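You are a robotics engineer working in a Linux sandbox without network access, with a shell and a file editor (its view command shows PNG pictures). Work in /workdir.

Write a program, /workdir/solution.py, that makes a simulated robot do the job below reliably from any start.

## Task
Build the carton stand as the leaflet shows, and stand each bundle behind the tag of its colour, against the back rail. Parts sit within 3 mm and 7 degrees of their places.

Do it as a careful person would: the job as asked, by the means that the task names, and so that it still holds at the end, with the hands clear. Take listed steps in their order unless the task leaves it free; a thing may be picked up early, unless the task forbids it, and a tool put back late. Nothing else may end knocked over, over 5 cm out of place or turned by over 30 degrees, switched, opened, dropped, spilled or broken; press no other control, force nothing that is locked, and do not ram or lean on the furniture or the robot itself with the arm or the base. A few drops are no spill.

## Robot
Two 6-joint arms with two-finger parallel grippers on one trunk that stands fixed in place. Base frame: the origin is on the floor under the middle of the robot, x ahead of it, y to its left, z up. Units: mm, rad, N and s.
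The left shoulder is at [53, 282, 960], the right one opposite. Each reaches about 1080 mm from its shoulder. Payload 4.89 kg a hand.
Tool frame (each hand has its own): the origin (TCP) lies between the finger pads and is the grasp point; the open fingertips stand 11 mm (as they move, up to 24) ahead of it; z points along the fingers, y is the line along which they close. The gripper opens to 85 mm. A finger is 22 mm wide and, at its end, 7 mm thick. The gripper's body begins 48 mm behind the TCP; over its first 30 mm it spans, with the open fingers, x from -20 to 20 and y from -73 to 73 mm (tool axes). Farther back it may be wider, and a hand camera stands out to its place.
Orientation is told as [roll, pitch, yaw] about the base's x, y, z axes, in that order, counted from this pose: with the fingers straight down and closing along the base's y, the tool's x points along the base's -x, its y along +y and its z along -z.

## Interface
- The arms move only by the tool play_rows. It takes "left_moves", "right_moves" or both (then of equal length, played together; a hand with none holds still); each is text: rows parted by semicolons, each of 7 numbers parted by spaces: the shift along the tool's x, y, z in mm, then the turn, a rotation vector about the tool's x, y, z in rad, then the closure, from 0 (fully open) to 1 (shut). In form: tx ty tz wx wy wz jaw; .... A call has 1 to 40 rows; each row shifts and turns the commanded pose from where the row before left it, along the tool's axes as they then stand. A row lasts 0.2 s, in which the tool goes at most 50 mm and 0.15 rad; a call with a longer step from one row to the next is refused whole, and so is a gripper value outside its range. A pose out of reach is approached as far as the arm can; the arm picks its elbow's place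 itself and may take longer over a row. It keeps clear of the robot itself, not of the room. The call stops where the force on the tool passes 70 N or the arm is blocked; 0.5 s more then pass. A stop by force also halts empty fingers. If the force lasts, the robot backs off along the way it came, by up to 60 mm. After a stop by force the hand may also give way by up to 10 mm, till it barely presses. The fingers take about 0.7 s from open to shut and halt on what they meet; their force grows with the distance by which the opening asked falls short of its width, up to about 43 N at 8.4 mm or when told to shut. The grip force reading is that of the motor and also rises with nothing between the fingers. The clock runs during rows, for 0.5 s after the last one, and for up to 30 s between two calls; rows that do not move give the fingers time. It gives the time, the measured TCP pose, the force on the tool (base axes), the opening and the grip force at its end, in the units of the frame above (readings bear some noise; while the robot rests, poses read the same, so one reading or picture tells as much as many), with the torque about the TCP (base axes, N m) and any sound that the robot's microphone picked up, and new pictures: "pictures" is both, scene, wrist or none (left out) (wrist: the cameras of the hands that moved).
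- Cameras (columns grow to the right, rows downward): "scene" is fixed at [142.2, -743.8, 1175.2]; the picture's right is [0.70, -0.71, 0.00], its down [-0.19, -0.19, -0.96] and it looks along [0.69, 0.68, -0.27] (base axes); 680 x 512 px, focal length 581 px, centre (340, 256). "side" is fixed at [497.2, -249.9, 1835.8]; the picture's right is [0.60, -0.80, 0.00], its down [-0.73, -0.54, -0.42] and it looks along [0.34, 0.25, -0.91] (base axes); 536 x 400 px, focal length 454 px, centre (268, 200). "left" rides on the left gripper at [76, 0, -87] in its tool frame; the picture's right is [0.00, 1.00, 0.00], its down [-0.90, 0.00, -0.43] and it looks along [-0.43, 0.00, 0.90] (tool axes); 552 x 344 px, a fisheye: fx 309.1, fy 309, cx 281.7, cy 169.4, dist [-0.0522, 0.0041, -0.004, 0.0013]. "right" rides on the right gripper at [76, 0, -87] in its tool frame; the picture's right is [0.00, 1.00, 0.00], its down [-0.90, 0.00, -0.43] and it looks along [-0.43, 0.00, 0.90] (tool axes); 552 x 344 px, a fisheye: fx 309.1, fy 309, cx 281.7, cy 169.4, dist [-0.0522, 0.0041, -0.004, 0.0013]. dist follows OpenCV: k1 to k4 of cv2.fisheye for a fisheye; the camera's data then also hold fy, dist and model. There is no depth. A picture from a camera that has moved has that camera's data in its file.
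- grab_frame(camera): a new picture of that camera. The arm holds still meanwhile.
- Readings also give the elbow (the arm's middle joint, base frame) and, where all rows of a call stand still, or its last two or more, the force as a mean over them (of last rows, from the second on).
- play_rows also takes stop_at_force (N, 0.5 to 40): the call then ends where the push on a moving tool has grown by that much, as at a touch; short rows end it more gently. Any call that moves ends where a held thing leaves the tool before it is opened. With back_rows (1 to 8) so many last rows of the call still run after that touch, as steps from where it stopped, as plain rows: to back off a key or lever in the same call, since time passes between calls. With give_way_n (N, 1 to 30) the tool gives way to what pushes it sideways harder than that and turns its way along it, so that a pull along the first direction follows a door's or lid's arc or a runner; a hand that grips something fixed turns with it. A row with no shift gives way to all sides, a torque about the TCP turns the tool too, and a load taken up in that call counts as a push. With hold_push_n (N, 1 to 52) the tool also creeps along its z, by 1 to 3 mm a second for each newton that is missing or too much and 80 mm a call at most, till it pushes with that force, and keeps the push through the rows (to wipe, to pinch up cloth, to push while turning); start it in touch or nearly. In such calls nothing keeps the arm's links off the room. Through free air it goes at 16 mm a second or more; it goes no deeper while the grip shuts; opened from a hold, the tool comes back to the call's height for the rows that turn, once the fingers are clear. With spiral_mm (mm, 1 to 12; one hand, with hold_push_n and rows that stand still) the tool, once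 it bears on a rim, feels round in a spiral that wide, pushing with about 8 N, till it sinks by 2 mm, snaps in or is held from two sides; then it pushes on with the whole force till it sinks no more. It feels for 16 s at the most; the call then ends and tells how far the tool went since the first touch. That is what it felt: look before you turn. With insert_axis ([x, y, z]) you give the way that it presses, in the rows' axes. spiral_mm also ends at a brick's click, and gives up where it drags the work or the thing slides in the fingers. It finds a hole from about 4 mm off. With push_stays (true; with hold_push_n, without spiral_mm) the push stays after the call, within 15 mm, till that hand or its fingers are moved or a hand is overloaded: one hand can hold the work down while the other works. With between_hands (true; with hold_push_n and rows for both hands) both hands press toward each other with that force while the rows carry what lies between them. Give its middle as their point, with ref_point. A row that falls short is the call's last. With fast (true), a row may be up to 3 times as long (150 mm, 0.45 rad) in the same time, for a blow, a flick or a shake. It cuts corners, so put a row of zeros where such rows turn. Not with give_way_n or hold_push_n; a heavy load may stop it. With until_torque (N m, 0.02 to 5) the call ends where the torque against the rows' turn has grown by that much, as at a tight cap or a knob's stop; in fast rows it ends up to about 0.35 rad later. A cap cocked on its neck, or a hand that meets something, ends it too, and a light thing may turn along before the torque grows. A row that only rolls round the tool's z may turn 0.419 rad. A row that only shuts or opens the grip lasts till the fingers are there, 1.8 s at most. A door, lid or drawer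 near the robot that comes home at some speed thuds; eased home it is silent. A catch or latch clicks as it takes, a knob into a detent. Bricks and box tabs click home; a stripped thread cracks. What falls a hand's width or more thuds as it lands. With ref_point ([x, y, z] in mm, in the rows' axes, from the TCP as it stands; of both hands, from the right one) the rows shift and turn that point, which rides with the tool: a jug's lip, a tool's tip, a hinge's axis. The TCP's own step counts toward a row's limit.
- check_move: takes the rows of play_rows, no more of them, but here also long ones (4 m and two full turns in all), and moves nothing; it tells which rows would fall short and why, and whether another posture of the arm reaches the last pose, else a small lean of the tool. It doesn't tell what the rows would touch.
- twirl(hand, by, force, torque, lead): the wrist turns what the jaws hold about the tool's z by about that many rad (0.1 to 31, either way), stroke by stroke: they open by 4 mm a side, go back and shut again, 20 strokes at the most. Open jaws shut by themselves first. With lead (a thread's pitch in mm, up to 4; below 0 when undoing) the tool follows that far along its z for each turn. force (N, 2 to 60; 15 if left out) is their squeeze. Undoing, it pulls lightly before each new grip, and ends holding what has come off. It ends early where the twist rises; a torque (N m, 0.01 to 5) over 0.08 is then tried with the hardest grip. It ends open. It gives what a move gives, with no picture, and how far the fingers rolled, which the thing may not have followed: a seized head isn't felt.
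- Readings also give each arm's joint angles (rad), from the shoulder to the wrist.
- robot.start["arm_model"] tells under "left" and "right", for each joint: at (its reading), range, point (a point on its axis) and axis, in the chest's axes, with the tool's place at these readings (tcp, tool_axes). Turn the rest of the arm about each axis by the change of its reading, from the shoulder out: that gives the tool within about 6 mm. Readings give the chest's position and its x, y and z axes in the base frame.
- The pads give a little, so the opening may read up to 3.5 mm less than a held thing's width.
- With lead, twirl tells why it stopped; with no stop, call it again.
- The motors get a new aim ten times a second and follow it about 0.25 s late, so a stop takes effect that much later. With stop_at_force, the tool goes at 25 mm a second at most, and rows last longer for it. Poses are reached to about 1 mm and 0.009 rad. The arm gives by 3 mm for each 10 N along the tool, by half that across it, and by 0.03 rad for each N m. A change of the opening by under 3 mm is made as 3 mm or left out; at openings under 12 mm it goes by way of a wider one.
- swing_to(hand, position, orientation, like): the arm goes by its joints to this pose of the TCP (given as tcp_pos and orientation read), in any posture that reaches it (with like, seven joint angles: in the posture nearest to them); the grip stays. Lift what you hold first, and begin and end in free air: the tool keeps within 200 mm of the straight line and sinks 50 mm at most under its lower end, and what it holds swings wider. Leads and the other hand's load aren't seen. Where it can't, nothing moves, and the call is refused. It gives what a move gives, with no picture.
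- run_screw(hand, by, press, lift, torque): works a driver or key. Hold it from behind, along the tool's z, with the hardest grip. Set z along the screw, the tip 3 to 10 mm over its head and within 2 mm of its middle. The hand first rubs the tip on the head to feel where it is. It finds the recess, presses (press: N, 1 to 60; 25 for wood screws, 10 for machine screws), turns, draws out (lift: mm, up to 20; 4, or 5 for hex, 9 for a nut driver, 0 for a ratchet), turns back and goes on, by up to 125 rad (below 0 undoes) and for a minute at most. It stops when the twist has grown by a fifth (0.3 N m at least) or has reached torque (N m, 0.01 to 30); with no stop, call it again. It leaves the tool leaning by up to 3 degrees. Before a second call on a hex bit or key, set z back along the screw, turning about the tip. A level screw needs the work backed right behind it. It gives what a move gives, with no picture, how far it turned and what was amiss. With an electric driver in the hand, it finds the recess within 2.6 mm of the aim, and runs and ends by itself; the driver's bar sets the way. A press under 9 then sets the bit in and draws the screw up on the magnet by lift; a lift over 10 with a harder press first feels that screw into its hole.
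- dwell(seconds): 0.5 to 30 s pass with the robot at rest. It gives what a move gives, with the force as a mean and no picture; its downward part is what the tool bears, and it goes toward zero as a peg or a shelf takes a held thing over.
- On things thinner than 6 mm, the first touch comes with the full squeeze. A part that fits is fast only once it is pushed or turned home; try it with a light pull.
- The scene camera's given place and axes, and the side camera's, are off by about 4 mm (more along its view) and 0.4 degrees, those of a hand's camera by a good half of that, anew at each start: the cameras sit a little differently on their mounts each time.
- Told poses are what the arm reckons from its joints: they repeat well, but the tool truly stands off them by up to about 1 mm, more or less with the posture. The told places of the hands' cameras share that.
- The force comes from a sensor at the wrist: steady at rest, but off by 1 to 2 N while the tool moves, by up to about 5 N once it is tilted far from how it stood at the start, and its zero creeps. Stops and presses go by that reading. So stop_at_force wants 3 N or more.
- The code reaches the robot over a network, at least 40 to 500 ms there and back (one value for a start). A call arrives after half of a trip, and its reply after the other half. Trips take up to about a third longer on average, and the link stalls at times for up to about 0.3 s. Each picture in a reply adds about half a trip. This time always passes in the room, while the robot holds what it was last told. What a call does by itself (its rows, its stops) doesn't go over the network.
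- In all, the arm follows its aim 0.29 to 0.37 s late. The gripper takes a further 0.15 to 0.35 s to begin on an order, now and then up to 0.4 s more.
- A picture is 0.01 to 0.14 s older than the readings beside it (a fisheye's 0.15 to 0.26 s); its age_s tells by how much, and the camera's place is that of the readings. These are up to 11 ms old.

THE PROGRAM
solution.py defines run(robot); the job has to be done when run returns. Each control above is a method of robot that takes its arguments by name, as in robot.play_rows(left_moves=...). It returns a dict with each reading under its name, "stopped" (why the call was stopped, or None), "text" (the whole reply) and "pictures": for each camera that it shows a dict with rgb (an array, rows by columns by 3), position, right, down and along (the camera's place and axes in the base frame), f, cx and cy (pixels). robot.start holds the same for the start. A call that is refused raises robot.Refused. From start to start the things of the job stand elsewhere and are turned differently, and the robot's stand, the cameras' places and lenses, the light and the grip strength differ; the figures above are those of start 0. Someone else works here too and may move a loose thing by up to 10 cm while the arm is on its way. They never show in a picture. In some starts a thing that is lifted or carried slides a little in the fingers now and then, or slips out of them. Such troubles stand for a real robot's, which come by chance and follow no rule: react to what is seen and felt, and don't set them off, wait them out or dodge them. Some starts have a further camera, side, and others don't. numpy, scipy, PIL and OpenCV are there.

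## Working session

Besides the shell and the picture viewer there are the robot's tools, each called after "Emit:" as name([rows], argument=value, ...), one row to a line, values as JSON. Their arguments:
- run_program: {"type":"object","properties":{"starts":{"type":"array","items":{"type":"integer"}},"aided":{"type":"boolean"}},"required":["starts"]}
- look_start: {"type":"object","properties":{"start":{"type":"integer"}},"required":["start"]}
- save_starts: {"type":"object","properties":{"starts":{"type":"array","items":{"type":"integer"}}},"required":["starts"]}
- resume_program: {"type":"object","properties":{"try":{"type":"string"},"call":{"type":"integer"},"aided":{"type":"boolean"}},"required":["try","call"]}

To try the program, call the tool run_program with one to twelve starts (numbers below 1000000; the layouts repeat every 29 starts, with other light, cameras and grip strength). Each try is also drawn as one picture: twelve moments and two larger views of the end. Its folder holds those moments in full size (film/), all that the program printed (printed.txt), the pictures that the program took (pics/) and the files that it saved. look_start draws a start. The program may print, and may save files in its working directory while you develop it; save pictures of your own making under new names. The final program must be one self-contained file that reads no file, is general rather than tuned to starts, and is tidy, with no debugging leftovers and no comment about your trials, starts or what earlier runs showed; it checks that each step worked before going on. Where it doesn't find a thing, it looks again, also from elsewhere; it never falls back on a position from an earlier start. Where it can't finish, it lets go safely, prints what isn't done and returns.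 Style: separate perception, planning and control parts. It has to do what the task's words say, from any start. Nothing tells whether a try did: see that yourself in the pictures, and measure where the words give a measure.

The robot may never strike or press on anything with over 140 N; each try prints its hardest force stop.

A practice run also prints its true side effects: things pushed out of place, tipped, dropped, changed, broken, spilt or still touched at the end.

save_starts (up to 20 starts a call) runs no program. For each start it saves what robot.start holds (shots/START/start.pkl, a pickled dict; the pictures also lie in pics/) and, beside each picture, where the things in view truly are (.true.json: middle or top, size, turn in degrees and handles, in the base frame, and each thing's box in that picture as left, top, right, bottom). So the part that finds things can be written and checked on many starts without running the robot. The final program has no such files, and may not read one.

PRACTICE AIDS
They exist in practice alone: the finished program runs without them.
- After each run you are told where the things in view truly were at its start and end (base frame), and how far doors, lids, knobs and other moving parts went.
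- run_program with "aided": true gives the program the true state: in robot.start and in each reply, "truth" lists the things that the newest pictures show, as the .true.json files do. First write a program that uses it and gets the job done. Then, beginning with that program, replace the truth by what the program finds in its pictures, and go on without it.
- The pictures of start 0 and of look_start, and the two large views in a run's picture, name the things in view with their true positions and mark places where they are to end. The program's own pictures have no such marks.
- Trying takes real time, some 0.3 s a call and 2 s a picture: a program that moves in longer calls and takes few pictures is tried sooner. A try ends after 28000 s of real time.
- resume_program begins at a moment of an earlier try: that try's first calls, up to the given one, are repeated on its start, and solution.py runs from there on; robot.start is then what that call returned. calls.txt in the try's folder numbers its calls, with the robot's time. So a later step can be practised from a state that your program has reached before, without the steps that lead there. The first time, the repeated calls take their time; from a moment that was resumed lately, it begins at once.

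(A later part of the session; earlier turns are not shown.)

Emit:
run_program(starts=[108,109,110,111,112,113,114,115,116,117,118,119])

```text
start 108: the program ran to its end; ended at 691 s after 290 calls; force stops 0; side effects: none; picture: runs/055_start108/film.png
truly, at the start (base frame, mm): stand base middle [801.0, -80.0, 778.0], turned -89.0 degrees; wire hoop middle [816.0, 280.0, 805.0], turned -89.0 degrees; wire hoop middle [816.0, 235.0, 805.0], turned -89.0 degrees; wire hoop middle [817.0, 190.0, 805.0], turned -89.0 degrees; wire hoop middle [818.0, 145.0, 805.0], turned -89.0 degrees; wire hoop middle [818.0, 100.0, 805.0], turned -89.0 degrees; back rail middle [633.0, -6.0, 772.0], turned 88.0 degrees; green size tag middle [688.0, 155.0, 787.0], turned -89.0 degrees; green-banded bundle middle [795.0, -321.0, 808.0], turned -89.0 degrees; blue size tag middle [686.0, 283.0, 787.0], turned -89.0 degrees; blue-banded bundle middle [797.0, -453.0, 813.0], turned -89.0 degrees; orange size tag middle [689.0, 91.0, 787.0], turned -89.0 degrees; orange-banded bundle middle [794.0, -255.0, 819.0], turned -89.0 degrees; red size tag middle [687.0, 219.0, 787.0], turned -89.0 degrees; red-banded bundle middle [796.0, -387.0, 826.0], turned -89.0 degrees; tag holder middle [687.0, 187.0, 767.0], turned -89.0 degrees
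truly, at the end (base frame, mm): stand base middle [801.0, -80.0, 778.0], turned -89.0 degrees; wire hoop middle [825.0, 24.0, 803.0], turned -89.0 degrees; wire hoop middle [826.0, -26.0, 803.0], turned -89.0 degrees; wire hoop middle [827.0, -79.0, 803.0], turned -89.0 degrees; wire hoop middle [827.0, -131.0, 803.0], turned -89.0 degrees; wire hoop middle [828.0, -183.0, 803.0], turned -89.0 degrees; back rail middle [914.0, -79.0, 794.0], turned 91.0 degrees; green size tag middle [695.0, -3.0, 785.0], turned -89.0 degrees; green-banded bundle middle [841.0, -1.0, 830.0], turned -89.0 degrees; blue size tag middle [695.0, -56.0, 785.0], turned -89.0 degrees; blue-banded bundle middle [832.0, -54.0, 835.0], turned -89.0 degrees; orange size tag middle [695.0, -108.0, 785.0], turned -89.0 degrees; orange-banded bundle middle [823.0, -105.0, 841.0], turned -89.0 degrees; red size tag middle [697.0, -160.0, 785.0], turned -89.0 degrees; red-banded bundle middle [813.0, -157.0, 848.0], turned -89.0 degrees; tag holder middle [687.0, 187.0, 767.0], turned -89.0 degrees
The stand is built, and each bundle stands behind its tag against the back rail.

start 109: the program ran to its end; ended at 891 s after 347 calls; force stops 0; side effects: none; picture: runs/055_start109/film.png
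truly, at the start (base frame, mm): stand base middle [901.0, -136.0, 778.0], turned -89.0 degrees; wire hoop middle [913.0, 224.0, 805.0], turned -89.0 degrees; wire hoop middle [914.0, 179.0, 805.0], turned -89.0 degrees; wire hoop middle [915.0, 134.0, 805.0], turned -89.0 degrees; wire hoop middle [916.0, 89.0, 805.0], turned -89.0 degrees; wire hoop middle [917.0, 44.0, 805.0], turned -89.0 degrees; back rail middle [736.0, -140.0, 772.0], turned -89.0 degrees; green size tag middle [786.0, 99.0, 787.0], turned -89.0 degrees; green-banded bundle middle [896.0, -377.0, 808.0], turned -89.0 degrees; blue size tag middle [783.0, 227.0, 787.0], turned -89.0 degrees; blue-banded bundle middle [899.0, -509.0, 813.0], turned -89.0 degrees; orange size tag middle [787.0, 35.0, 787.0], turned -89.0 degrees; orange-banded bundle middle [894.0, -311.0, 819.0], turned -89.0 degrees; red size tag middle [785.0, 163.0, 787.0], turned -89.0 degrees; red-banded bundle middle [897.0, -443.0, 826.0], turned -89.0 degrees; tag holder middle [785.0, 131.0, 767.0], turned -89.0 degrees
truly, at the end (base frame, mm): stand base middle [901.0, -136.0, 778.0], turned -89.0 degrees; wire hoop middle [924.0, -33.0, 803.0], turned -89.0 degrees; wire hoop middle [925.0, -83.0, 803.0], turned -89.0 degrees; wire hoop middle [926.0, -136.0, 803.0], turned -89.0 degrees; wire hoop middle [927.0, -187.0, 803.0], turned -89.0 degrees; wire hoop middle [929.0, -239.0, 803.0], turned -89.0 degrees; back rail middle [1014.0, -134.0, 794.0], turned -89.0 degrees; green size tag middle [794.0, -61.0, 785.0], turned -89.0 degrees; green-banded bundle middle [940.0, -57.0, 830.0], turned -89.0 degrees; blue size tag middle [794.0, -113.0, 785.0], turned -89.0 degrees; blue-banded bundle middle [931.0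, -109.0, 835.0], turned -89.0 degrees; orange size tag middle [796.0, -165.0, 785.0], turned -89.0 degrees; orange-banded bundle middle [923.0, -161.0, 841.0], turned -89.0 degrees; red size tag middle [796.0, -216.0, 785.0], turned -89.0 degrees; red-banded bundle middle [913.0, -214.0, 848.0], turned -89.0 degrees
Looking again: the back rail slipped out of the right hand.
Looking again: the green tag slipped out of the left hand.
The stand is built, and each bundle stands behind its tag against the back rail.

start 110: the program ran to its end; ended at 653 s after 286 calls; force stops 0; side effects: none; picture: runs/055_start110/film.png
truly, at the start (base frame, mm): stand base middle [885.0, -20.0, 778.0], turned -90.0 degrees; wire hoop middle [905.0, 340.0, 805.0], turned -90.0 degrees; wire hoop middle [905.0, 295.0, 805.0], turned -90.0 degrees; wire hoop middle [905.0, 250.0, 805.0], turned -90.0 degrees; wire hoop middle [905.0, 205.0, 805.0], turned -90.0 degrees; wire hoop middle [905.0, 160.0, 805.0], turned -90.0 degrees; back rail middle [720.0, -20.0, 772.0], turned -90.0 degrees; green size tag middle [775.0, 217.0, 787.0], turned -90.0 degrees; green-banded bundle middle [875.0, -261.0, 808.0], turned -90.0 degrees; blue size tag middle [775.0, 345.0, 787.0], turned -90.0 degrees; blue-banded bundle middle [871.0, -410.0, 813.0], turned 118.0 degrees; orange size tag middle [775.0, 153.0, 787.0], turned -90.0 degrees; orange-banded bundle middle [875.0, -195.0, 819.0], turned -90.0 degrees; red size tag middle [775.0, 281.0, 787.0], turned -90.0 degrees; red-banded bundle middle [875.0, -327.0, 826.0], turned -90.0 degrees; stand board middle [855.0, -20.0, 754.0], turned -90.0 degrees
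truly, at the end (base frame, mm): stand base middle [885.0, -20.0, 778.0], turned -90.0 degrees; wire hoop middle [910.0, 84.0, 803.0], turned -90.0 degrees; wire hoop middle [910.0, 33.0, 803.0], turned -90.0 degrees; wire hoop middle [910.0, -20.0, 803.0], turned -90.0 degrees; wire hoop middle [910.0, -73.0, 803.0], turned -90.0 degrees; wire hoop middle [911.0, -123.0, 803.0], turned -90.0 degrees; back rail middle [998.0, -20.0, 794.0], turned -90.0 degrees; green size tag middle [779.0, 57.0, 785.0], turned -90.0 degrees; green-banded bundle middle [926.0, 57.0, 830.0], turned -90.0 degrees; blue size tag middle [780.0, 5.0, 785.0], turned -90.0 degrees; blue-banded bundle middle [916.0, 6.0, 835.0], turned 90.0 degrees; orange size tag middle [780.0, -46.0, 785.0], turned -90.0 degrees; orange-banded bundle middle [906.0, -46.0, 841.0], turned -90.0 degrees; red size tag middle [779.0, -98.0, 785.0], turned -90.0 degrees; red-banded bundle middle [896.0, -98.0, 848.0], turned -90.0 degrees
truly, parts that move: flat sock carton first long base flap turns from 90 (shut) to 0 (open) degrees: 0 at the start, 0 to 0 on the way, 0 at the end
The stand is built, and each bundle stands behind its tag against the back rail.

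start 111: the program ran to its end; ended at 662 s after 286 calls; force stops 0; side effects: none; picture: runs/055_start111/film.png
truly, at the start (base frame, mm): stand base middle [857.0, 28.0, 778.0], turned -88.0 degrees; wire hoop middle [863.0, 388.0, 805.0], turned -88.0 degrees; wire hoop middle [865.0, 344.0, 805.0], turned -88.0 degrees; wire hoop middle [867.0, 299.0, 805.0], turned -88.0 degrees; wire hoop middle [868.0, 254.0, 805.0], turned -88.0 degrees; wire hoop middle [870.0, 209.0, 805.0], turned -88.0 degrees; back rail middle [692.0, 22.0, 772.0], turned -88.0 degrees; green size tag middle [738.0, 261.0, 787.0], turned -88.0 degrees; green-banded bundle middle [856.0, -213.0, 808.0], turned -88.0 degrees; blue size tag middle [733.0, 388.0, 787.0], turned -88.0 degrees; blue-banded bundle middle [861.0, -345.0, 813.0], turned -88.0 degrees; orange size tag middle [740.0, 197.0, 787.0], turned -88.0 degrees; orange-banded bundle middle [854.0, -147.0, 819.0], turned -88.0 degrees; red size tag middle [735.0, 325.0, 787.0], turned -88.0 degrees; red-banded bundle middle [859.0, -279.0, 826.0], turned -88.0 degrees; tag holder middle [737.0, 293.0, 767.0], turned -88.0 degrees
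truly, at the end (base frame, mm): stand base middle [857.0, 28.0, 778.0], turned -88.0 degrees; wire hoop middle [879.0, 133.0, 803.0], turned -88.0 degrees; wire hoop middle [881.0, 81.0, 803.0], turned -88.0 degrees; wire hoop middle [882.0, 28.0, 803.0], turned -88.0 degrees; wire hoop middle [884.0, -25.0, 803.0], turned -88.0 degrees; wire hoop middle [885.0, -75.0, 803.0], turned -88.0 degrees; back rail middle [970.0, 33.0, 794.0], turned -88.0 degrees; green size tag middle [749.0, 101.0, 785.0], turned -88.0 degrees; green-banded bundle middle [895.0, 108.0, 830.0], turned -88.0 degrees; blue size tag middle [750.0, 49.0, 785.0], turned -88.0 degrees; blue-banded bundle middle [887.0, 56.0, 835.0], turned -88.0 degrees; orange size tag middle [752.0, -3.0, 785.0], turned -88.0 degrees; orange-banded bundle middle [878.0, 3.0, 841.0], turned -88.0 degrees; red size tag middle [755.0, -55.0, 785.0], turned -88.0 degrees; red-banded bundle middle [871.0, -49.0, 848.0], turned -88.0 degrees; tag holder middle [736.0, 293.0, 767.0], turned -88.0 degrees
The stand is built, and each bundle stands behind its tag against the back rail.

start 112: the program ran to its end; ended at 687 s after 289 calls; force stops 0; side effects: none; picture: runs/055_start112/film.png
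truly, at the start (base frame, mm): stand base middle [785.0, -70.0, 778.0], turned -90.0 degrees; wire hoop middle [805.0, 290.0, 805.0], turned -90.0 degrees; wire hoop middle [805.0, 245.0, 805.0], turned -90.0 degrees; wire hoop middle [805.0, 200.0, 805.0], turned -90.0 degrees; wire hoop middle [805.0, 155.0, 805.0], turned -90.0 degrees; wire hoop middle [805.0, 110.0, 805.0], turned -90.0 degrees; back rail middle [620.0, -70.0, 772.0], turned -90.0 degrees; green size tag middle [675.0, 167.0, 787.0], turned -90.0 degrees; green-banded bundle middle [775.0, -311.0, 808.0], turned -90.0 degrees; blue size tag middle [675.0, 295.0, 787.0], turned -90.0 degrees; blue-banded bundle middle [775.0, -443.0, 813.0], turned -90.0 degrees; orange size tag middle [675.0, 103.0, 787.0], turned -90.0 degrees; orange-banded bundle middle [775.0, -245.0, 819.0], turned -90.0 degrees; red size tag middle [675.0, 231.0, 787.0], turned -90.0 degrees; red-banded bundle middle [775.0, -377.0, 826.0], turned -90.0 degrees; tag holder middle [675.0, 199.0, 767.0], turned -90.0 degrees
truly, at the end (base frame, mm): stand base middle [785.0, -70.0, 778.0], turned -90.0 degrees; wire hoop middle [810.0, 34.0, 803.0], turned -90.0 degrees; wire hoop middle [810.0, -18.0, 803.0], turned -90.0 degrees; wire hoop middle [811.0, -70.0, 803.0], turned -90.0 degrees; wire hoop middle [811.0, -122.0, 803.0], turned -90.0 degrees; wire hoop middle [811.0, -172.0, 803.0], turned -90.0 degrees; back rail middle [898.0, -70.0, 794.0], turned -90.0 degrees; green size tag middle [679.0, 8.0, 785.0], turned -90.0 degrees; green-banded bundle middle [825.0, 8.0, 830.0], turned -90.0 degrees; blue size tag middle [679.0, -45.0, 785.0], turned -90.0 degrees; blue-banded bundle middle [816.0, -44.0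, 835.0], turned -90.0 degrees; orange size tag middle [679.0, -96.0, 785.0], turned -90.0 degrees; orange-banded bundle middle [806.0, -97.0, 841.0], turned -90.0 degrees; red size tag middle [679.0, -148.0, 785.0], turned -90.0 degrees; red-banded bundle middle [796.0, -148.0, 848.0], turned -90.0 degrees; tag holder middle [675.0, 199.0, 767.0], turned -90.0 degrees
The stand is built, and each bundle stands behind its tag against the back rail.

start 113: the program ran to its end; ended at 901 s after 375 calls; force stops 0; side effects: none; picture: runs/055_start113/film.png
truly, at the start (base frame, mm): stand base middle [855.0, -38.0, 778.0], turned -88.0 degrees; wire hoop middle [861.0, 323.0, 805.0], turned -88.0 degrees; wire hoop middle [863.0, 278.0, 805.0], turned -88.0 degrees; wire hoop middle [864.0, 233.0, 805.0], turned -88.0 degrees; wire hoop middle [866.0, 188.0, 805.0], turned -88.0 degrees; wire hoop middle [868.0, 143.0, 805.0], turned -88.0 degrees; back rail middle [690.0, -44.0, 772.0], turned -88.0 degrees; green size tag middle [736.0, 195.0, 787.0], turned -88.0 degrees; green-banded bundle middle [854.0, -279.0, 808.0], turned -88.0 degrees; blue size tag middle [731.0, 323.0, 787.0], turned -88.0 degrees; blue-banded bundle middle [859.0, -411.0, 813.0], turned -88.0 degrees; orange size tag middle [738.0, 131.0, 787.0], turned -88.0 degrees; orange-banded bundle middle [851.0, -213.0, 819.0], turned -88.0 degrees; red size tag middle [733.0, 259.0, 787.0], turned -88.0 degrees; red-banded bundle middle [856.0, -345.0, 826.0], turned -88.0 degrees; tag holder middle [735.0, 227.0, 767.0], turned -88.0 degrees
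truly, at the end (base frame, mm): stand base middle [855.0, -38.0, 778.0], turned -88.0 degrees; wire hoop middle [876.0, 67.0, 803.0], turned -88.0 degrees; wire hoop middle [878.0, 13.0, 803.0], turned -88.0 degrees; wire hoop middle [880.0, -36.0, 803.0], turned -88.0 degrees; wire hoop middle [881.0, -89.0, 803.0], turned -87.0 degrees; wire hoop middle [884.0, -139.0, 803.0], turned -88.0 degrees; back rail middle [967.0, -33.0, 794.0], turned -88.0 degrees; green size tag middle [746.0, 36.0, 785.0], turned -88.0 degrees; green-banded bundle middle [892.0, 42.0, 830.0], turned -88.0 degrees; blue size tag middle [748.0, -16.0, 785.0], turned -88.0 degrees; blue-banded bundle middle [885.0, -11.0, 835.0], turned -88.0 degrees; orange size tag middle [750.0, -68.0, 785.0], turned -88.0 degrees; orange-banded bundle middle [877.0, -62.0, 841.0], turned -88.0 degrees; red size tag middle [752.0, -119.0, 785.0], turned -87.0 degrees; red-banded bundle middle [869.0, -115.0, 848.0], turned -88.0 degrees; tag holder middle [737.0, 232.0, 767.0], turned -88.0 degrees
Looking again: the hoop 5 slipped out of the right hand.
Looking again: the hoop 3 slipped out of the left hand.
Looking again: the red tag slipped out of the left hand.
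The stand is built, and each bundle stands behind its tag against the back rail.

start 114: the program ran to its end; ended at 1003 s after 380 calls; force stops 0; side effects: none; picture: runs/055_start114/film.png
truly, at the start (base frame, mm): stand base middle [885.0, -20.0, 778.0], turned -90.0 degrees; wire hoop middle [905.0, 340.0, 805.0], turned -90.0 degrees; wire hoop middle [905.0, 295.0, 805.0], turned -90.0 degrees; wire hoop middle [905.0, 250.0, 805.0], turned -90.0 degrees; wire hoop middle [905.0, 205.0, 805.0], turned -90.0 degrees; wire hoop middle [905.0, 160.0, 805.0], turned -90.0 degrees; back rail middle [720.0, -20.0, 772.0], turned -90.0 degrees; green size tag middle [775.0, 217.0, 787.0], turned -90.0 degrees; green-banded bundle middle [875.0, -261.0, 808.0], turned -90.0 degrees; blue size tag middle [775.0, 345.0, 787.0], turned -90.0 degrees; blue-banded bundle middle [875.0, -393.0, 813.0], turned -90.0 degrees; orange size tag middle [775.0, 153.0, 787.0], turned -90.0 degrees; orange-banded bundle middle [875.0, -195.0, 819.0], turned -90.0 degrees; red size tag middle [775.0, 281.0, 787.0], turned -90.0 degrees; red-banded bundle middle [875.0, -327.0, 826.0], turned -90.0 degrees; tag holder middle [775.0, 249.0, 767.0], turned -90.0 degrees
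truly, at the end (base frame, mm): stand base middle [885.0, -20.0, 778.0], turned -90.0 degrees; wire hoop middle [911.0, 33.0, 803.0], turned -90.0 degrees; wire hoop middle [910.0, -73.0, 803.0], turned -90.0 degrees; wire hoop middle [910.0, -19.0, 803.0], turned -90.0 degrees; wire hoop middle [911.0, 85.0, 803.0], turned 90.0 degrees; wire hoop middle [909.0, -126.0, 803.0], turned -90.0 degrees; back rail middle [998.0, -21.0, 794.0], turned -90.0 degrees; green size tag middle [780.0, 57.0, 785.0], turned -90.0 degrees; green-banded bundle middle [925.0, 58.0, 830.0], turned -90.0 degrees; blue size tag middle [779.0, 5.0, 785.0], turned -90.0 degrees; blue-banded bundle middle [915.0, 6.0, 835.0], turned -90.0 degrees; orange size tag middle [779.0, -46.0, 785.0], turned -90.0 degrees; orange-banded bundle middle [906.0, -46.0, 841.0], turned -90.0 degrees; red size tag middle [779.0, -99.0, 785.0], turned -90.0 degrees; red-banded bundle middle [896.0, -99.0, 848.0], turned -90.0 degrees
Looking again: the hoop 5 slipped out of the left hand.
Looking again: the fingers did not get hold of the hoop 5.
Looking again: the hoop 1 slipped out of the left hand.
The stand is built, and each bundle stands behind its tag against the back rail.

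start 115: the program ran to its end; ended at 834 s after 353 calls; force stops 0; side effects: none; picture: runs/055_start115/film.png
truly, at the start (base frame, mm): stand base middle [889.0, -69.0, 778.0], turned -90.0 degrees; wire hoop middle [906.0, 291.0, 805.0], turned -90.0 degrees; wire hoop middle [907.0, 246.0, 805.0], turned -90.0 degrees; wire hoop middle [907.0, 201.0, 805.0], turned -90.0 degrees; wire hoop middle [907.0, 156.0, 805.0], turned -90.0 degrees; wire hoop middle [908.0, 111.0, 805.0], turned -90.0 degrees; back rail middle [724.0, -71.0, 772.0], turned -90.0 degrees; green size tag middle [777.0, 167.0, 787.0], turned -90.0 degrees; green-banded bundle middle [881.0, -310.0, 808.0], turned -90.0 degrees; blue size tag middle [776.0, 295.0, 787.0], turned -90.0 degrees; blue-banded bundle middle [882.0, -442.0, 813.0], turned -90.0 degrees; orange size tag middle [778.0, 103.0, 787.0], turned -90.0 degrees; orange-banded bundle middle [880.0, -244.0, 819.0], turned -90.0 degrees; red size tag middle [777.0, 231.0, 787.0], turned -90.0 degrees; red-banded bundle middle [881.0, -376.0, 826.0], turned -90.0 degrees; tag holder middle [777.0, 199.0, 767.0], turned -90.0 degrees
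truly, at the end (base frame, mm): stand base middle [889.0, -69.0, 778.0], turned -90.0 degrees; wire hoop middle [913.0, 35.0, 803.0], turned -90.0 degrees; wire hoop middle [913.0, -18.0, 803.0], turned -90.0 degrees; wire hoop middle [914.0, -71.0, 803.0], turned 90.0 degrees; wire hoop middle [914.0, -121.0, 803.0], turned -89.0 degrees; wire hoop middle [915.0, -174.0, 803.0], turned -89.0 degrees; back rail middle [1002.0, -69.0, 794.0], turned -90.0 degrees; green size tag middle [783.0, 7.0, 785.0], turned -90.0 degrees; green-banded bundle middle [929.0, 9.0, 830.0], turned -90.0 degrees; blue size tag middle [782.0, -45.0, 785.0], turned -90.0 degrees; blue-banded bundle middle [920.0, -43.0, 835.0], turned -90.0 degrees; orange size tag middle [783.0, -97.0, 785.0], turned -90.0 degrees; orange-banded bundle middle [910.0, -96.0, 841.0], turned -90.0 degrees; red size tag middle [784.0, -148.0, 785.0], turned -89.0 degrees; red-banded bundle middle [900.0, -148.0, 848.0], turned -90.0 degrees
Looking again: the hoop 2 slipped out of the left hand.
Looking again: the fingers did not get hold of the hoop 2.
The stand is built, and each bundle stands behind its tag against the back rail.

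start 116: the program ran to its end; ended at 755 s after 292 calls; force stops 0; side effects: none; picture: runs/055_start116/film.png
truly, at the start (base frame, mm): stand base middle [898.0, -81.0, 778.0], turned -88.0 degrees; wire hoop middle [905.0, 279.0, 805.0], turned -88.0 degrees; wire hoop middle [907.0, 234.0, 805.0], turned -88.0 degrees; wire hoop middle [909.0, 189.0, 805.0], turned -88.0 degrees; wire hoop middle [910.0, 144.0, 805.0], turned -88.0 degrees; wire hoop middle [912.0, 99.0, 805.0], turned -88.0 degrees; back rail middle [733.0, -87.0, 772.0], turned -88.0 degrees; green size tag middle [780.0, 152.0, 787.0], turned -88.0 degrees; green-banded bundle middle [897.0, -323.0, 808.0], turned -88.0 degrees; blue size tag middle [775.0, 280.0, 787.0], turned -88.0 degrees; blue-banded bundle middle [901.0, -455.0, 813.0], turned -88.0 degrees; orange size tag middle [782.0, 88.0, 787.0], turned -88.0 degrees; orange-banded bundle middle [894.0, -257.0, 819.0], turned -88.0 degrees; red size tag middle [778.0, 216.0, 787.0], turned -88.0 degrees; red-banded bundle middle [899.0, -389.0, 826.0], turned -88.0 degrees; tag holder middle [779.0, 184.0, 767.0], turned -88.0 degrees
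truly, at the end (base frame, mm): stand base middle [898.0, -81.0, 778.0], turned -88.0 degrees; wire hoop middle [919.0, 24.0, 803.0], turned -88.0 degrees; wire hoop middle [921.0, -29.0, 803.0], turned -88.0 degrees; wire hoop middle [923.0, -81.0, 803.0], turned -88.0 degrees; wire hoop middle [926.0, -134.0, 803.0], turned -88.0 degrees; wire hoop middle [927.0, -184.0, 803.0], turned -88.0 degrees; back rail middle [1011.0, -78.0, 794.0], turned -88.0 degrees; green size tag middle [790.0, -7.0, 785.0], turned -88.0 degrees; green-banded bundle middle [937.0, -2.0, 830.0], turned -88.0 degrees; blue size tag middle [791.0, -60.0, 785.0], turned -88.0 degrees; blue-banded bundle middle [928.0, -56.0, 835.0], turned -88.0 degrees; orange size tag middle [794.0, -111.0, 785.0], turned -88.0 degrees; orange-banded bundle middle [920.0, -106.0, 841.0], turned -88.0 degrees; red size tag middle [795.0, -164.0, 785.0], turned -88.0 degrees; red-banded bundle middle [912.0, -159.0, 848.0], turned -88.0 degrees
The stand is built, and each bundle stands behind its tag against the back rail.

start 117: the program ran to its end; ended at 733 s after 327 calls; force stops 0; side effects: none; picture: runs/055_start117/film.png
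truly, at the start (base frame, mm): stand base middle [835.0, -120.0, 778.0], turned -90.0 degrees; wire hoop middle [855.0, 240.0, 805.0], turned -90.0 degrees; wire hoop middle [855.0, 195.0, 805.0], turned -90.0 degrees; wire hoop middle [855.0, 150.0, 805.0], turned -90.0 degrees; wire hoop middle [855.0, 105.0, 805.0], turned -90.0 degrees; wire hoop middle [855.0, 60.0, 805.0], turned -90.0 degrees; back rail middle [670.0, -56.0, 772.0], turned -91.0 degrees; green size tag middle [725.0, 117.0, 787.0], turned -90.0 degrees; green-banded bundle middle [825.0, -361.0, 808.0], turned -90.0 degrees; blue size tag middle [725.0, 245.0, 787.0], turned -90.0 degrees; blue-banded bundle middle [825.0, -493.0, 813.0], turned -90.0 degrees; orange size tag middle [725.0, 53.0, 787.0], turned -90.0 degrees; orange-banded bundle middle [825.0, -295.0, 819.0], turned -90.0 degrees; red size tag middle [725.0, 181.0, 787.0], turned -90.0 degrees; red-banded bundle middle [825.0, -427.0, 826.0], turned -90.0 degrees; tag holder middle [725.0, 149.0, 767.0], turned -90.0 degrees
truly, at the end (base frame, mm): stand base middle [835.0, -120.0, 778.0], turned -90.0 degrees; wire hoop middle [861.0, -14.0, 803.0], turned -90.0 degrees; wire hoop middle [859.0, -68.0, 803.0], turned -90.0 degrees; wire hoop middle [860.0, -120.0, 803.0], turned -90.0 degrees; wire hoop middle [861.0, -172.0, 803.0], turned -90.0 degrees; wire hoop middle [861.0, -224.0, 803.0], turned -90.0 degrees; back rail middle [948.0, -121.0, 794.0], turned -90.0 degrees; green size tag middle [729.0, -43.0, 785.0], turned -90.0 degrees; green-banded bundle middle [876.0, -42.0, 830.0], turned -90.0 degrees; blue size tag middle [729.0, -95.0, 785.0], turned -90.0 degrees; blue-banded bundle middle [866.0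, -95.0, 835.0], turned -91.0 degrees; orange size tag middle [729.0, -146.0, 785.0], turned -90.0 degrees; orange-banded bundle middle [855.0, -146.0, 841.0], turned -90.0 degrees; red size tag middle [730.0, -198.0, 785.0], turned -90.0 degrees; red-banded bundle middle [846.0, -198.0, 848.0], turned -90.0 degrees
Looking again: the orange tag slipped out of the left hand.
The stand is built, and each bundle stands behind its tag against the back rail.

start 118: the program ran to its end; ended at 661 s after 291 calls; force stops 0; side effects: none; picture: runs/055_start118/film.png
truly, at the start (base frame, mm): stand base middle [849.0, -88.0, 778.0], turned -90.0 degrees; wire hoop middle [869.0, 272.0, 805.0], turned -90.0 degrees; wire hoop middle [869.0, 227.0, 805.0], turned -90.0 degrees; wire hoop middle [869.0, 182.0, 805.0], turned -90.0 degrees; wire hoop middle [869.0, 137.0, 805.0], turned -90.0 degrees; wire hoop middle [869.0, 92.0, 805.0], turned -90.0 degrees; back rail middle [684.0, -88.0, 772.0], turned -90.0 degrees; green size tag middle [739.0, 149.0, 787.0], turned -90.0 degrees; green-banded bundle middle [824.0, -343.0, 808.0], turned 93.0 degrees; blue size tag middle [739.0, 277.0, 787.0], turned -90.0 degrees; blue-banded bundle middle [838.0, -461.0, 813.0], turned -90.0 degrees; orange size tag middle [739.0, 85.0, 787.0], turned -90.0 degrees; orange-banded bundle middle [838.0, -263.0, 819.0], turned -90.0 degrees; red size tag middle [739.0, 213.0, 787.0], turned -90.0 degrees; red-banded bundle middle [838.0, -395.0, 826.0], turned -90.0 degrees; tag holder middle [739.0, 181.0, 767.0], turned -90.0 degrees
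truly, at the end (base frame, mm): stand base middle [849.0, -88.0, 778.0], turned -90.0 degrees; wire hoop middle [874.0, 18.0, 803.0], turned -90.0 degrees; wire hoop middle [873.0, -34.0, 803.0], turned -90.0 degrees; wire hoop middle [873.0, -88.0, 803.0], turned -90.0 degrees; wire hoop middle [874.0, -140.0, 803.0], turned -90.0 degrees; wire hoop middle [873.0, -194.0, 803.0], turned -90.0 degrees; back rail middle [961.0, -88.0, 794.0], turned -90.0 degrees; green size tag middle [743.0, -10.0, 785.0], turned -90.0 degrees; green-banded bundle middle [890.0, -10.0, 830.0], turned 90.0 degrees; blue size tag middle [742.0, -62.0, 785.0], turned -90.0 degrees; blue-banded bundle middle [880.0, -62.0, 835.0], turned -90.0 degrees; orange size tag middle [743.0, -114.0, 785.0], turned -90.0 degrees; orange-banded bundle middle [870.0, -114.0, 841.0], turned -90.0 degrees; red size tag middle [742.0, -165.0, 785.0], turned -90.0 degrees; red-banded bundle middle [860.0, -166.0, 848.0], turned -90.0 degrees
The stand is built, and each bundle stands behind its tag against the back rail.

start 119: the program ran to its end; ended at 668 s after 292 calls; force stops 0; side effects: none; picture: runs/055_start119/film.png
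truly, at the start (base frame, mm): stand base middle [801.0, -32.0, 778.0], turned -89.0 degrees; wire hoop middle [817.0, 328.0, 805.0], turned -89.0 degrees; wire hoop middle [818.0, 283.0, 805.0], turned -89.0 degrees; wire hoop middle [818.0, 238.0, 805.0], turned -89.0 degrees; wire hoop middle [818.0, 193.0, 805.0], turned -89.0 degrees; wire hoop middle [819.0, 148.0, 805.0], turned -89.0 degrees; back rail middle [636.0, -33.0, 772.0], turned -89.0 degrees; green size tag middle [688.0, 204.0, 787.0], turned -89.0 degrees; green-banded bundle middle [793.0, -273.0, 808.0], turned -89.0 degrees; blue size tag middle [687.0, 332.0, 787.0], turned -89.0 degrees; blue-banded bundle middle [794.0, -405.0, 813.0], turned -89.0 degrees; orange size tag middle [689.0, 140.0, 787.0], turned -89.0 degrees; orange-banded bundle middle [792.0, -207.0, 819.0], turned -89.0 degrees; red size tag middle [688.0, 268.0, 787.0], turned -89.0 degrees; red-banded bundle middle [793.0, -339.0, 826.0], turned -89.0 degrees; tag holder middle [688.0, 236.0, 767.0], turned -89.0 degrees
truly, at the end (base frame, mm): stand base middle [801.0, -32.0, 778.0], turned -89.0 degrees; wire hoop middle [825.0, 72.0, 803.0], turned -89.0 degrees; wire hoop middle [825.0, 21.0, 803.0], turned -89.0 degrees; wire hoop middle [826.0, -32.0, 803.0], turned -89.0 degrees; wire hoop middle [827.0, -85.0, 803.0], turned -89.0 degrees; wire hoop middle [826.0, -136.0, 803.0], turned -89.0 degrees; back rail middle [913.0, -30.0, 794.0], turned -89.0 degrees; green size tag middle [694.0, 46.0, 785.0], turned -90.0 degrees; green-banded bundle middle [841.0, 47.0, 830.0], turned -90.0 degrees; blue size tag middle [694.0, -7.0, 785.0], turned -89.0 degrees; blue-banded bundle middle [831.0, -6.0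, 835.0], turned -90.0 degrees; orange size tag middle [695.0, -59.0, 785.0], turned -89.0 degrees; orange-banded bundle middle [822.0, -57.0, 841.0], turned -89.0 degrees; red size tag middle [695.0, -111.0, 785.0], turned -90.0 degrees; red-banded bundle middle [813.0, -110.0, 848.0], turned -89.0 degrees; tag holder middle [688.0, 236.0, 767.0], turned -89.0 degrees
The stand is built, and each bundle stands behind its tag against the back rail.
```

```bash
cd /workdir; ls runs/055_start113; cat > /tmp/chk.py <<'E'
import numpy as np
# base xy, nominal yaw, hoops, rail, tags(g,b,o,r), bundles(g,b,o,r); start hoops 1 and 5 give the exact yaw
R={
108:((801,-80),[(816,280),(818,100)],[(825,24),(826,-26),(827,-79),(827,-131),(828,-183)],(914,-79),[(695,-3),(695,-56),(695,-108),(697,-160)],[(841,-1),(832,-54),(823,-105),(813,-157)]),
109:((901,-136),[(913,224),(917,44)],[(924,-33),(925,-83),(926,-136),(927,-187),(929,-239)],(1014,-134),[(794,-61),(794,-113),(796,-165),(796,-216)],[(940,-57),(931,-109),(923,-161),(913,-214)]),
110:((885,-20),[(905,340),(905,160)],[(910,84),(910,33),(910,-20),(910,-73),(911,-123)],(998,-20),[(779,57),(780,5),(780,-46),(779,-98)],[(926,57),(916,6),(906,-46),(896,-98)]),
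111:((857,28),[(863,388),(870,209)],[(879,133),(881,81),(882,28),(884,-25),(885,-75)],(970,33),[(749,101),(750,49),(752,-3),(755,-55)],[(895,108),(887,56),(878,3),(871,-49)]),
112:((785,-70),[(805,290),(805,110)],[(810,34),(810,-18),(811,-70),(811,-122),(811,-172)],(898,-70),[(679,8),(679,-45),(679,-96),(679,-148)],[(825,8),(816,-44),(806,-97),(796,-148)]),
113:((855,-38),[(861,323),(868,143)],[(876,67),(878,13),(880,-36),(881,-89),(884,-139)],(967,-33),[(746,36),(748,-16),(750,-68),(752,-119)],[(892,42),(885,-11),(877,-62),(869,-115)]),
114:((885,-20),[(905,340),(905,160)],[(911,85),(911,33),(910,-19),(910,-73),(909,-126)],(998,-21),[(780,57),(779,5),(779,-46),(779,-99)],[(925,58),(915,6),(906,-46),(896,-99)]),
115:((889,-69),[(906,291),(908,111)],[(913,35),(913,-18),(914,-71),(914,-121),(915,-174)],(1002,-69),[(783,7),(782,-45),(783,-97),(784,-148)],[(929,9),(920,-43),(910,-96),(900,-148)]),
116:((898,-81),[(905,279),(912,99)],[(919,24),(921,-29),(923,-81),(926,-134),(927,-184)],(1011,-78),[(790,-7),(791,-60),(794,-111),(795,-164)],[(937,-2),(928,-56),(920,-106),(912,-159)]),
117:((835,-120),[(855,240),(855,60)],[(861,-14),(859,-68),(860,-120),(861,-172),(861,-224)],(948,-121),[(729,-43),(729,-95),(729,-146),(730,-198)],[(876,-42),(866,-95),(855,-146),(846,-198)]),
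118:((849,-88),[(869,272),(869,92)],[(874,18),(873,-34),(873,-88),(874,-140),(873,-194)],(961,-88),[(743,-10),(742,-62),(743,-114),(742,-165)],[(890,-10),(880,-62),(870,-114),(860,-166)]),
119:((801,-32),[(817,328),(819,148)],[(825,72),(825,21),(826,-32),(827,-85),(826,-136)],(913,-30),[(694,46),(694,-7),(695,-59),(695,-111)],[(841,47),(831,-6),(822,-57),(813,-110)]),
}
for s,(b,st,h,r,t,u) in R.items():
    b=np.array(b,float); d=np.array(st[0])-b
    yaw=np.arctan2(d[1],d[0])-np.arctan2(360,20)
    M=np.array([[np.cos(yaw),np.sin(yaw)],[-np.sin(yaw),np.cos(yaw)]])
    f=lambda p:(np.array(p,float)-b)@M.T
    v=np.array([78,26,-26,-78])
    e=lambda p,q:np.linalg.norm(f(p)-np.array(q),axis=-1).max()
    print(s,'yaw %.1f'%np.degrees(yaw),'hoops %.1f'%e(h,[(25,y) for y in (104,52,0,-52,-104)]),'rail %.1f'%e(r,(112.5,0)),'tags %.1f'%e(t,np.c_[[-106]*4,v]),'bundles %.1f'%e(u,np.c_[[41,31,21,11],v]))
E
python /tmp/chk.py; for s in 109 113 114 115 117; do echo == $s; cat runs/055_start$s/printed.txt; done
```

```text
calls.txt
film
film.png
pics
printed.txt
solution.py
108 yaw 0.8 hoops 1.8 rail 0.8 tags 1.2 bundles 1.0
109 yaw 1.3 hoops 1.6 rail 0.7 tags 0.9 bundles 0.8
110 yaw 0.0 hoops 1.4 rail 0.5 tags 1.4 bundles 1.0
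111 yaw 2.2 hoops 2.0 rail 0.9 tags 1.3 bundles 1.0
112 yaw 0.0 hoops 2.2 rail 0.5 tags 1.0 bundles 1.0
113 yaw 2.2 hoops 1.9 rail 0.8 tags 1.1 bundles 1.2
114 yaw 0.0 hoops 2.2 rail 1.1 tags 1.4 bundles 1.0
115 yaw 0.5 hoops 2.2 rail 1.1 tags 1.4 bundles 1.3
116 yaw 2.1 hoops 2.2 rail 1.2 tags 1.2 bundles 2.1
117 yaw 0.0 hoops 2.2 rail 1.1 tags 1.0 bundles 1.0
118 yaw 0.0 hoops 2.2 rail 0.5 tags 1.4 bundles 0.0
119 yaw 0.6 hoops 1.3 rail 0.9 tags 1.2 bundles 0.8
== 109
Looking again: the back rail slipped out of the right hand.
Looking again: the green tag slipped out of the left hand.
The stand is built, and each bundle stands behind its tag against the back rail.
== 113
Looking again: the hoop 5 slipped out of the right hand.
Looking again: the hoop 3 slipped out of the left hand.
Looking again: the red tag slipped out of the left hand.
The stand is built, and each bundle stands behind its tag against the back rail.
== 114
Looking again: the hoop 5 slipped out of the left hand.
Looking again: the fingers did not get hold of the hoop 5.
Looking again: the hoop 1 slipped out of the left hand.
The stand is built, and each bundle stands behind its tag against the back rail.
== 115
Looking again: the hoop 2 slipped out of the left hand.
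Looking again: the fingers did not get hold of the hoop 2.
The stand is built, and each bundle stands behind its tag against the back rail.
== 117
Looking again: the orange tag slipped out of the left hand.
The stand is built, and each bundle stands behind its tag against the back rail.
```

View /workdir/runs/055_start113/film.png

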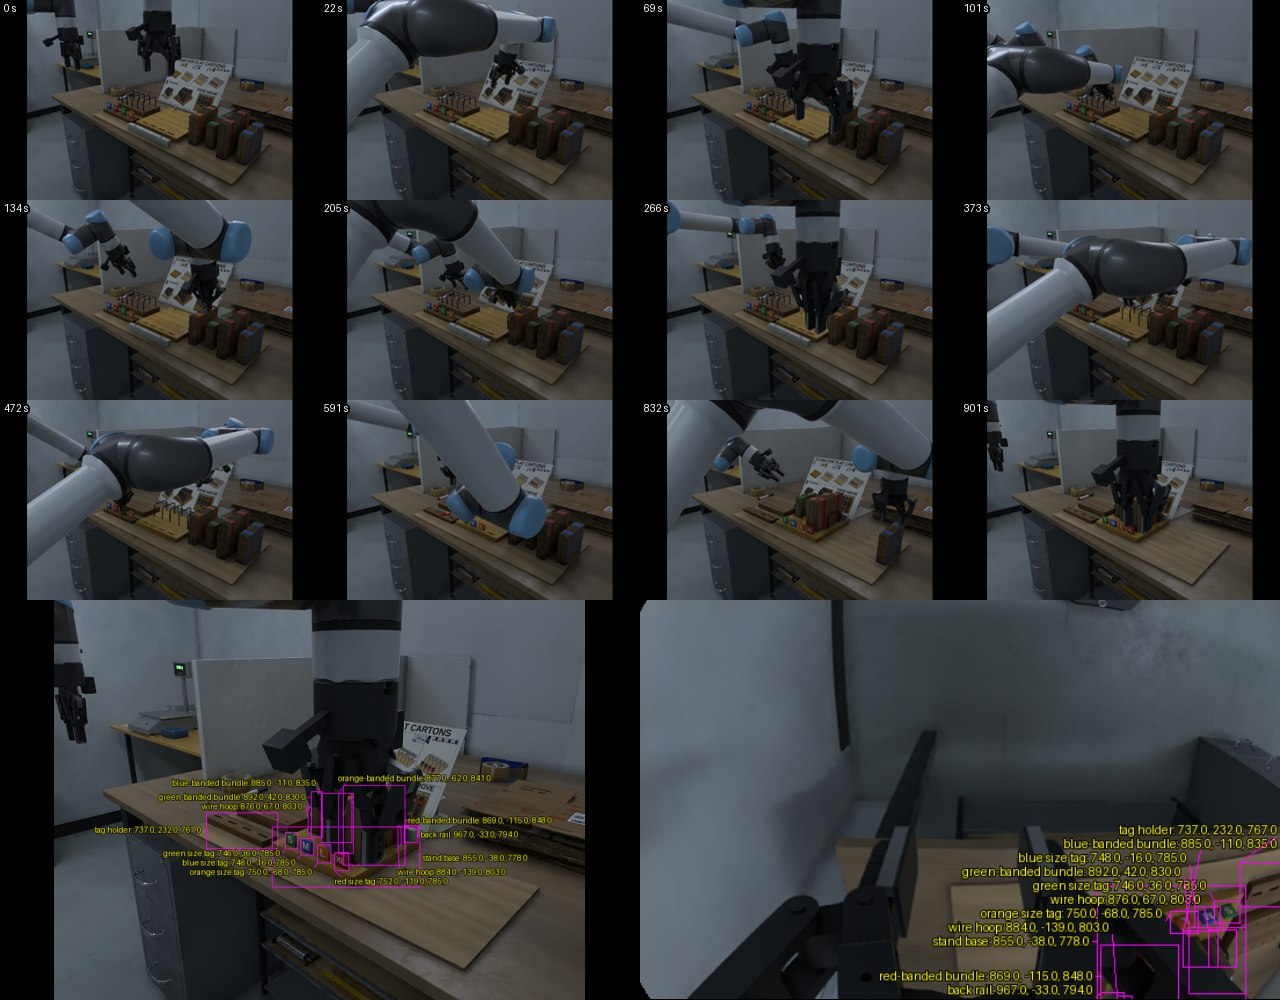

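View /workdir/runs/055_start114/film.png

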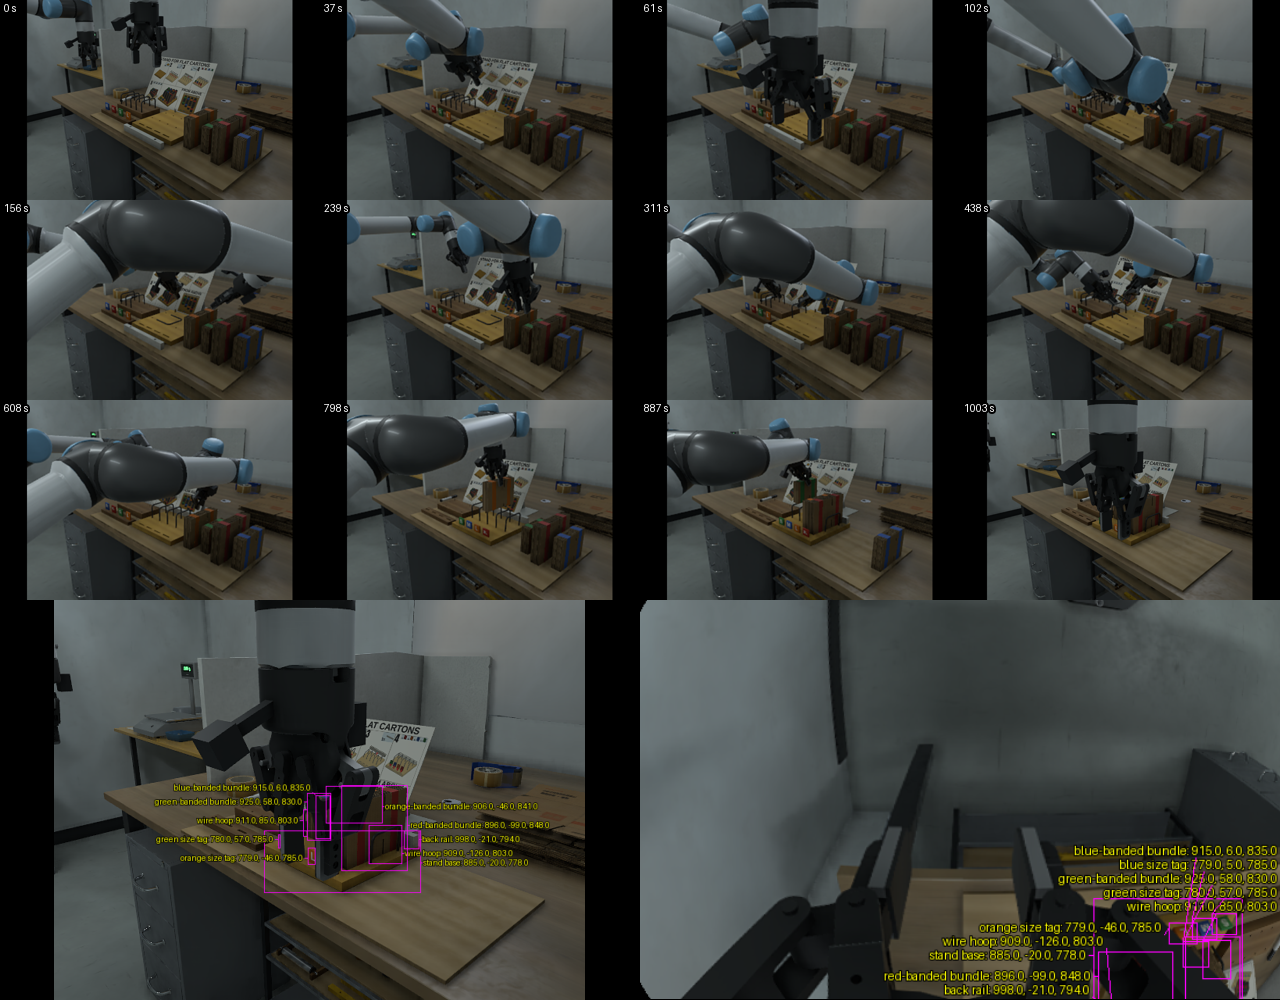

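```bash
cd /workdir; cmp solution.py runs/055_start119/solution.py && echo identical; grep -c slipped runs/055_start*/printed.txt
```

```text
identical
runs/055_start108/printed.txt:0
runs/055_start109/printed.txt:2
runs/055_start110/printed.txt:0
runs/055_start111/printed.txt:0
runs/055_start112/printed.txt:0
runs/055_start113/printed.txt:3
runs/055_start114/printed.txt:2
runs/055_start115/printed.txt:1
runs/055_start116/printed.txt:0
runs/055_start117/printed.txt:1
runs/055_start118/printed.txt:0
runs/055_start119/printed.txt:0
```

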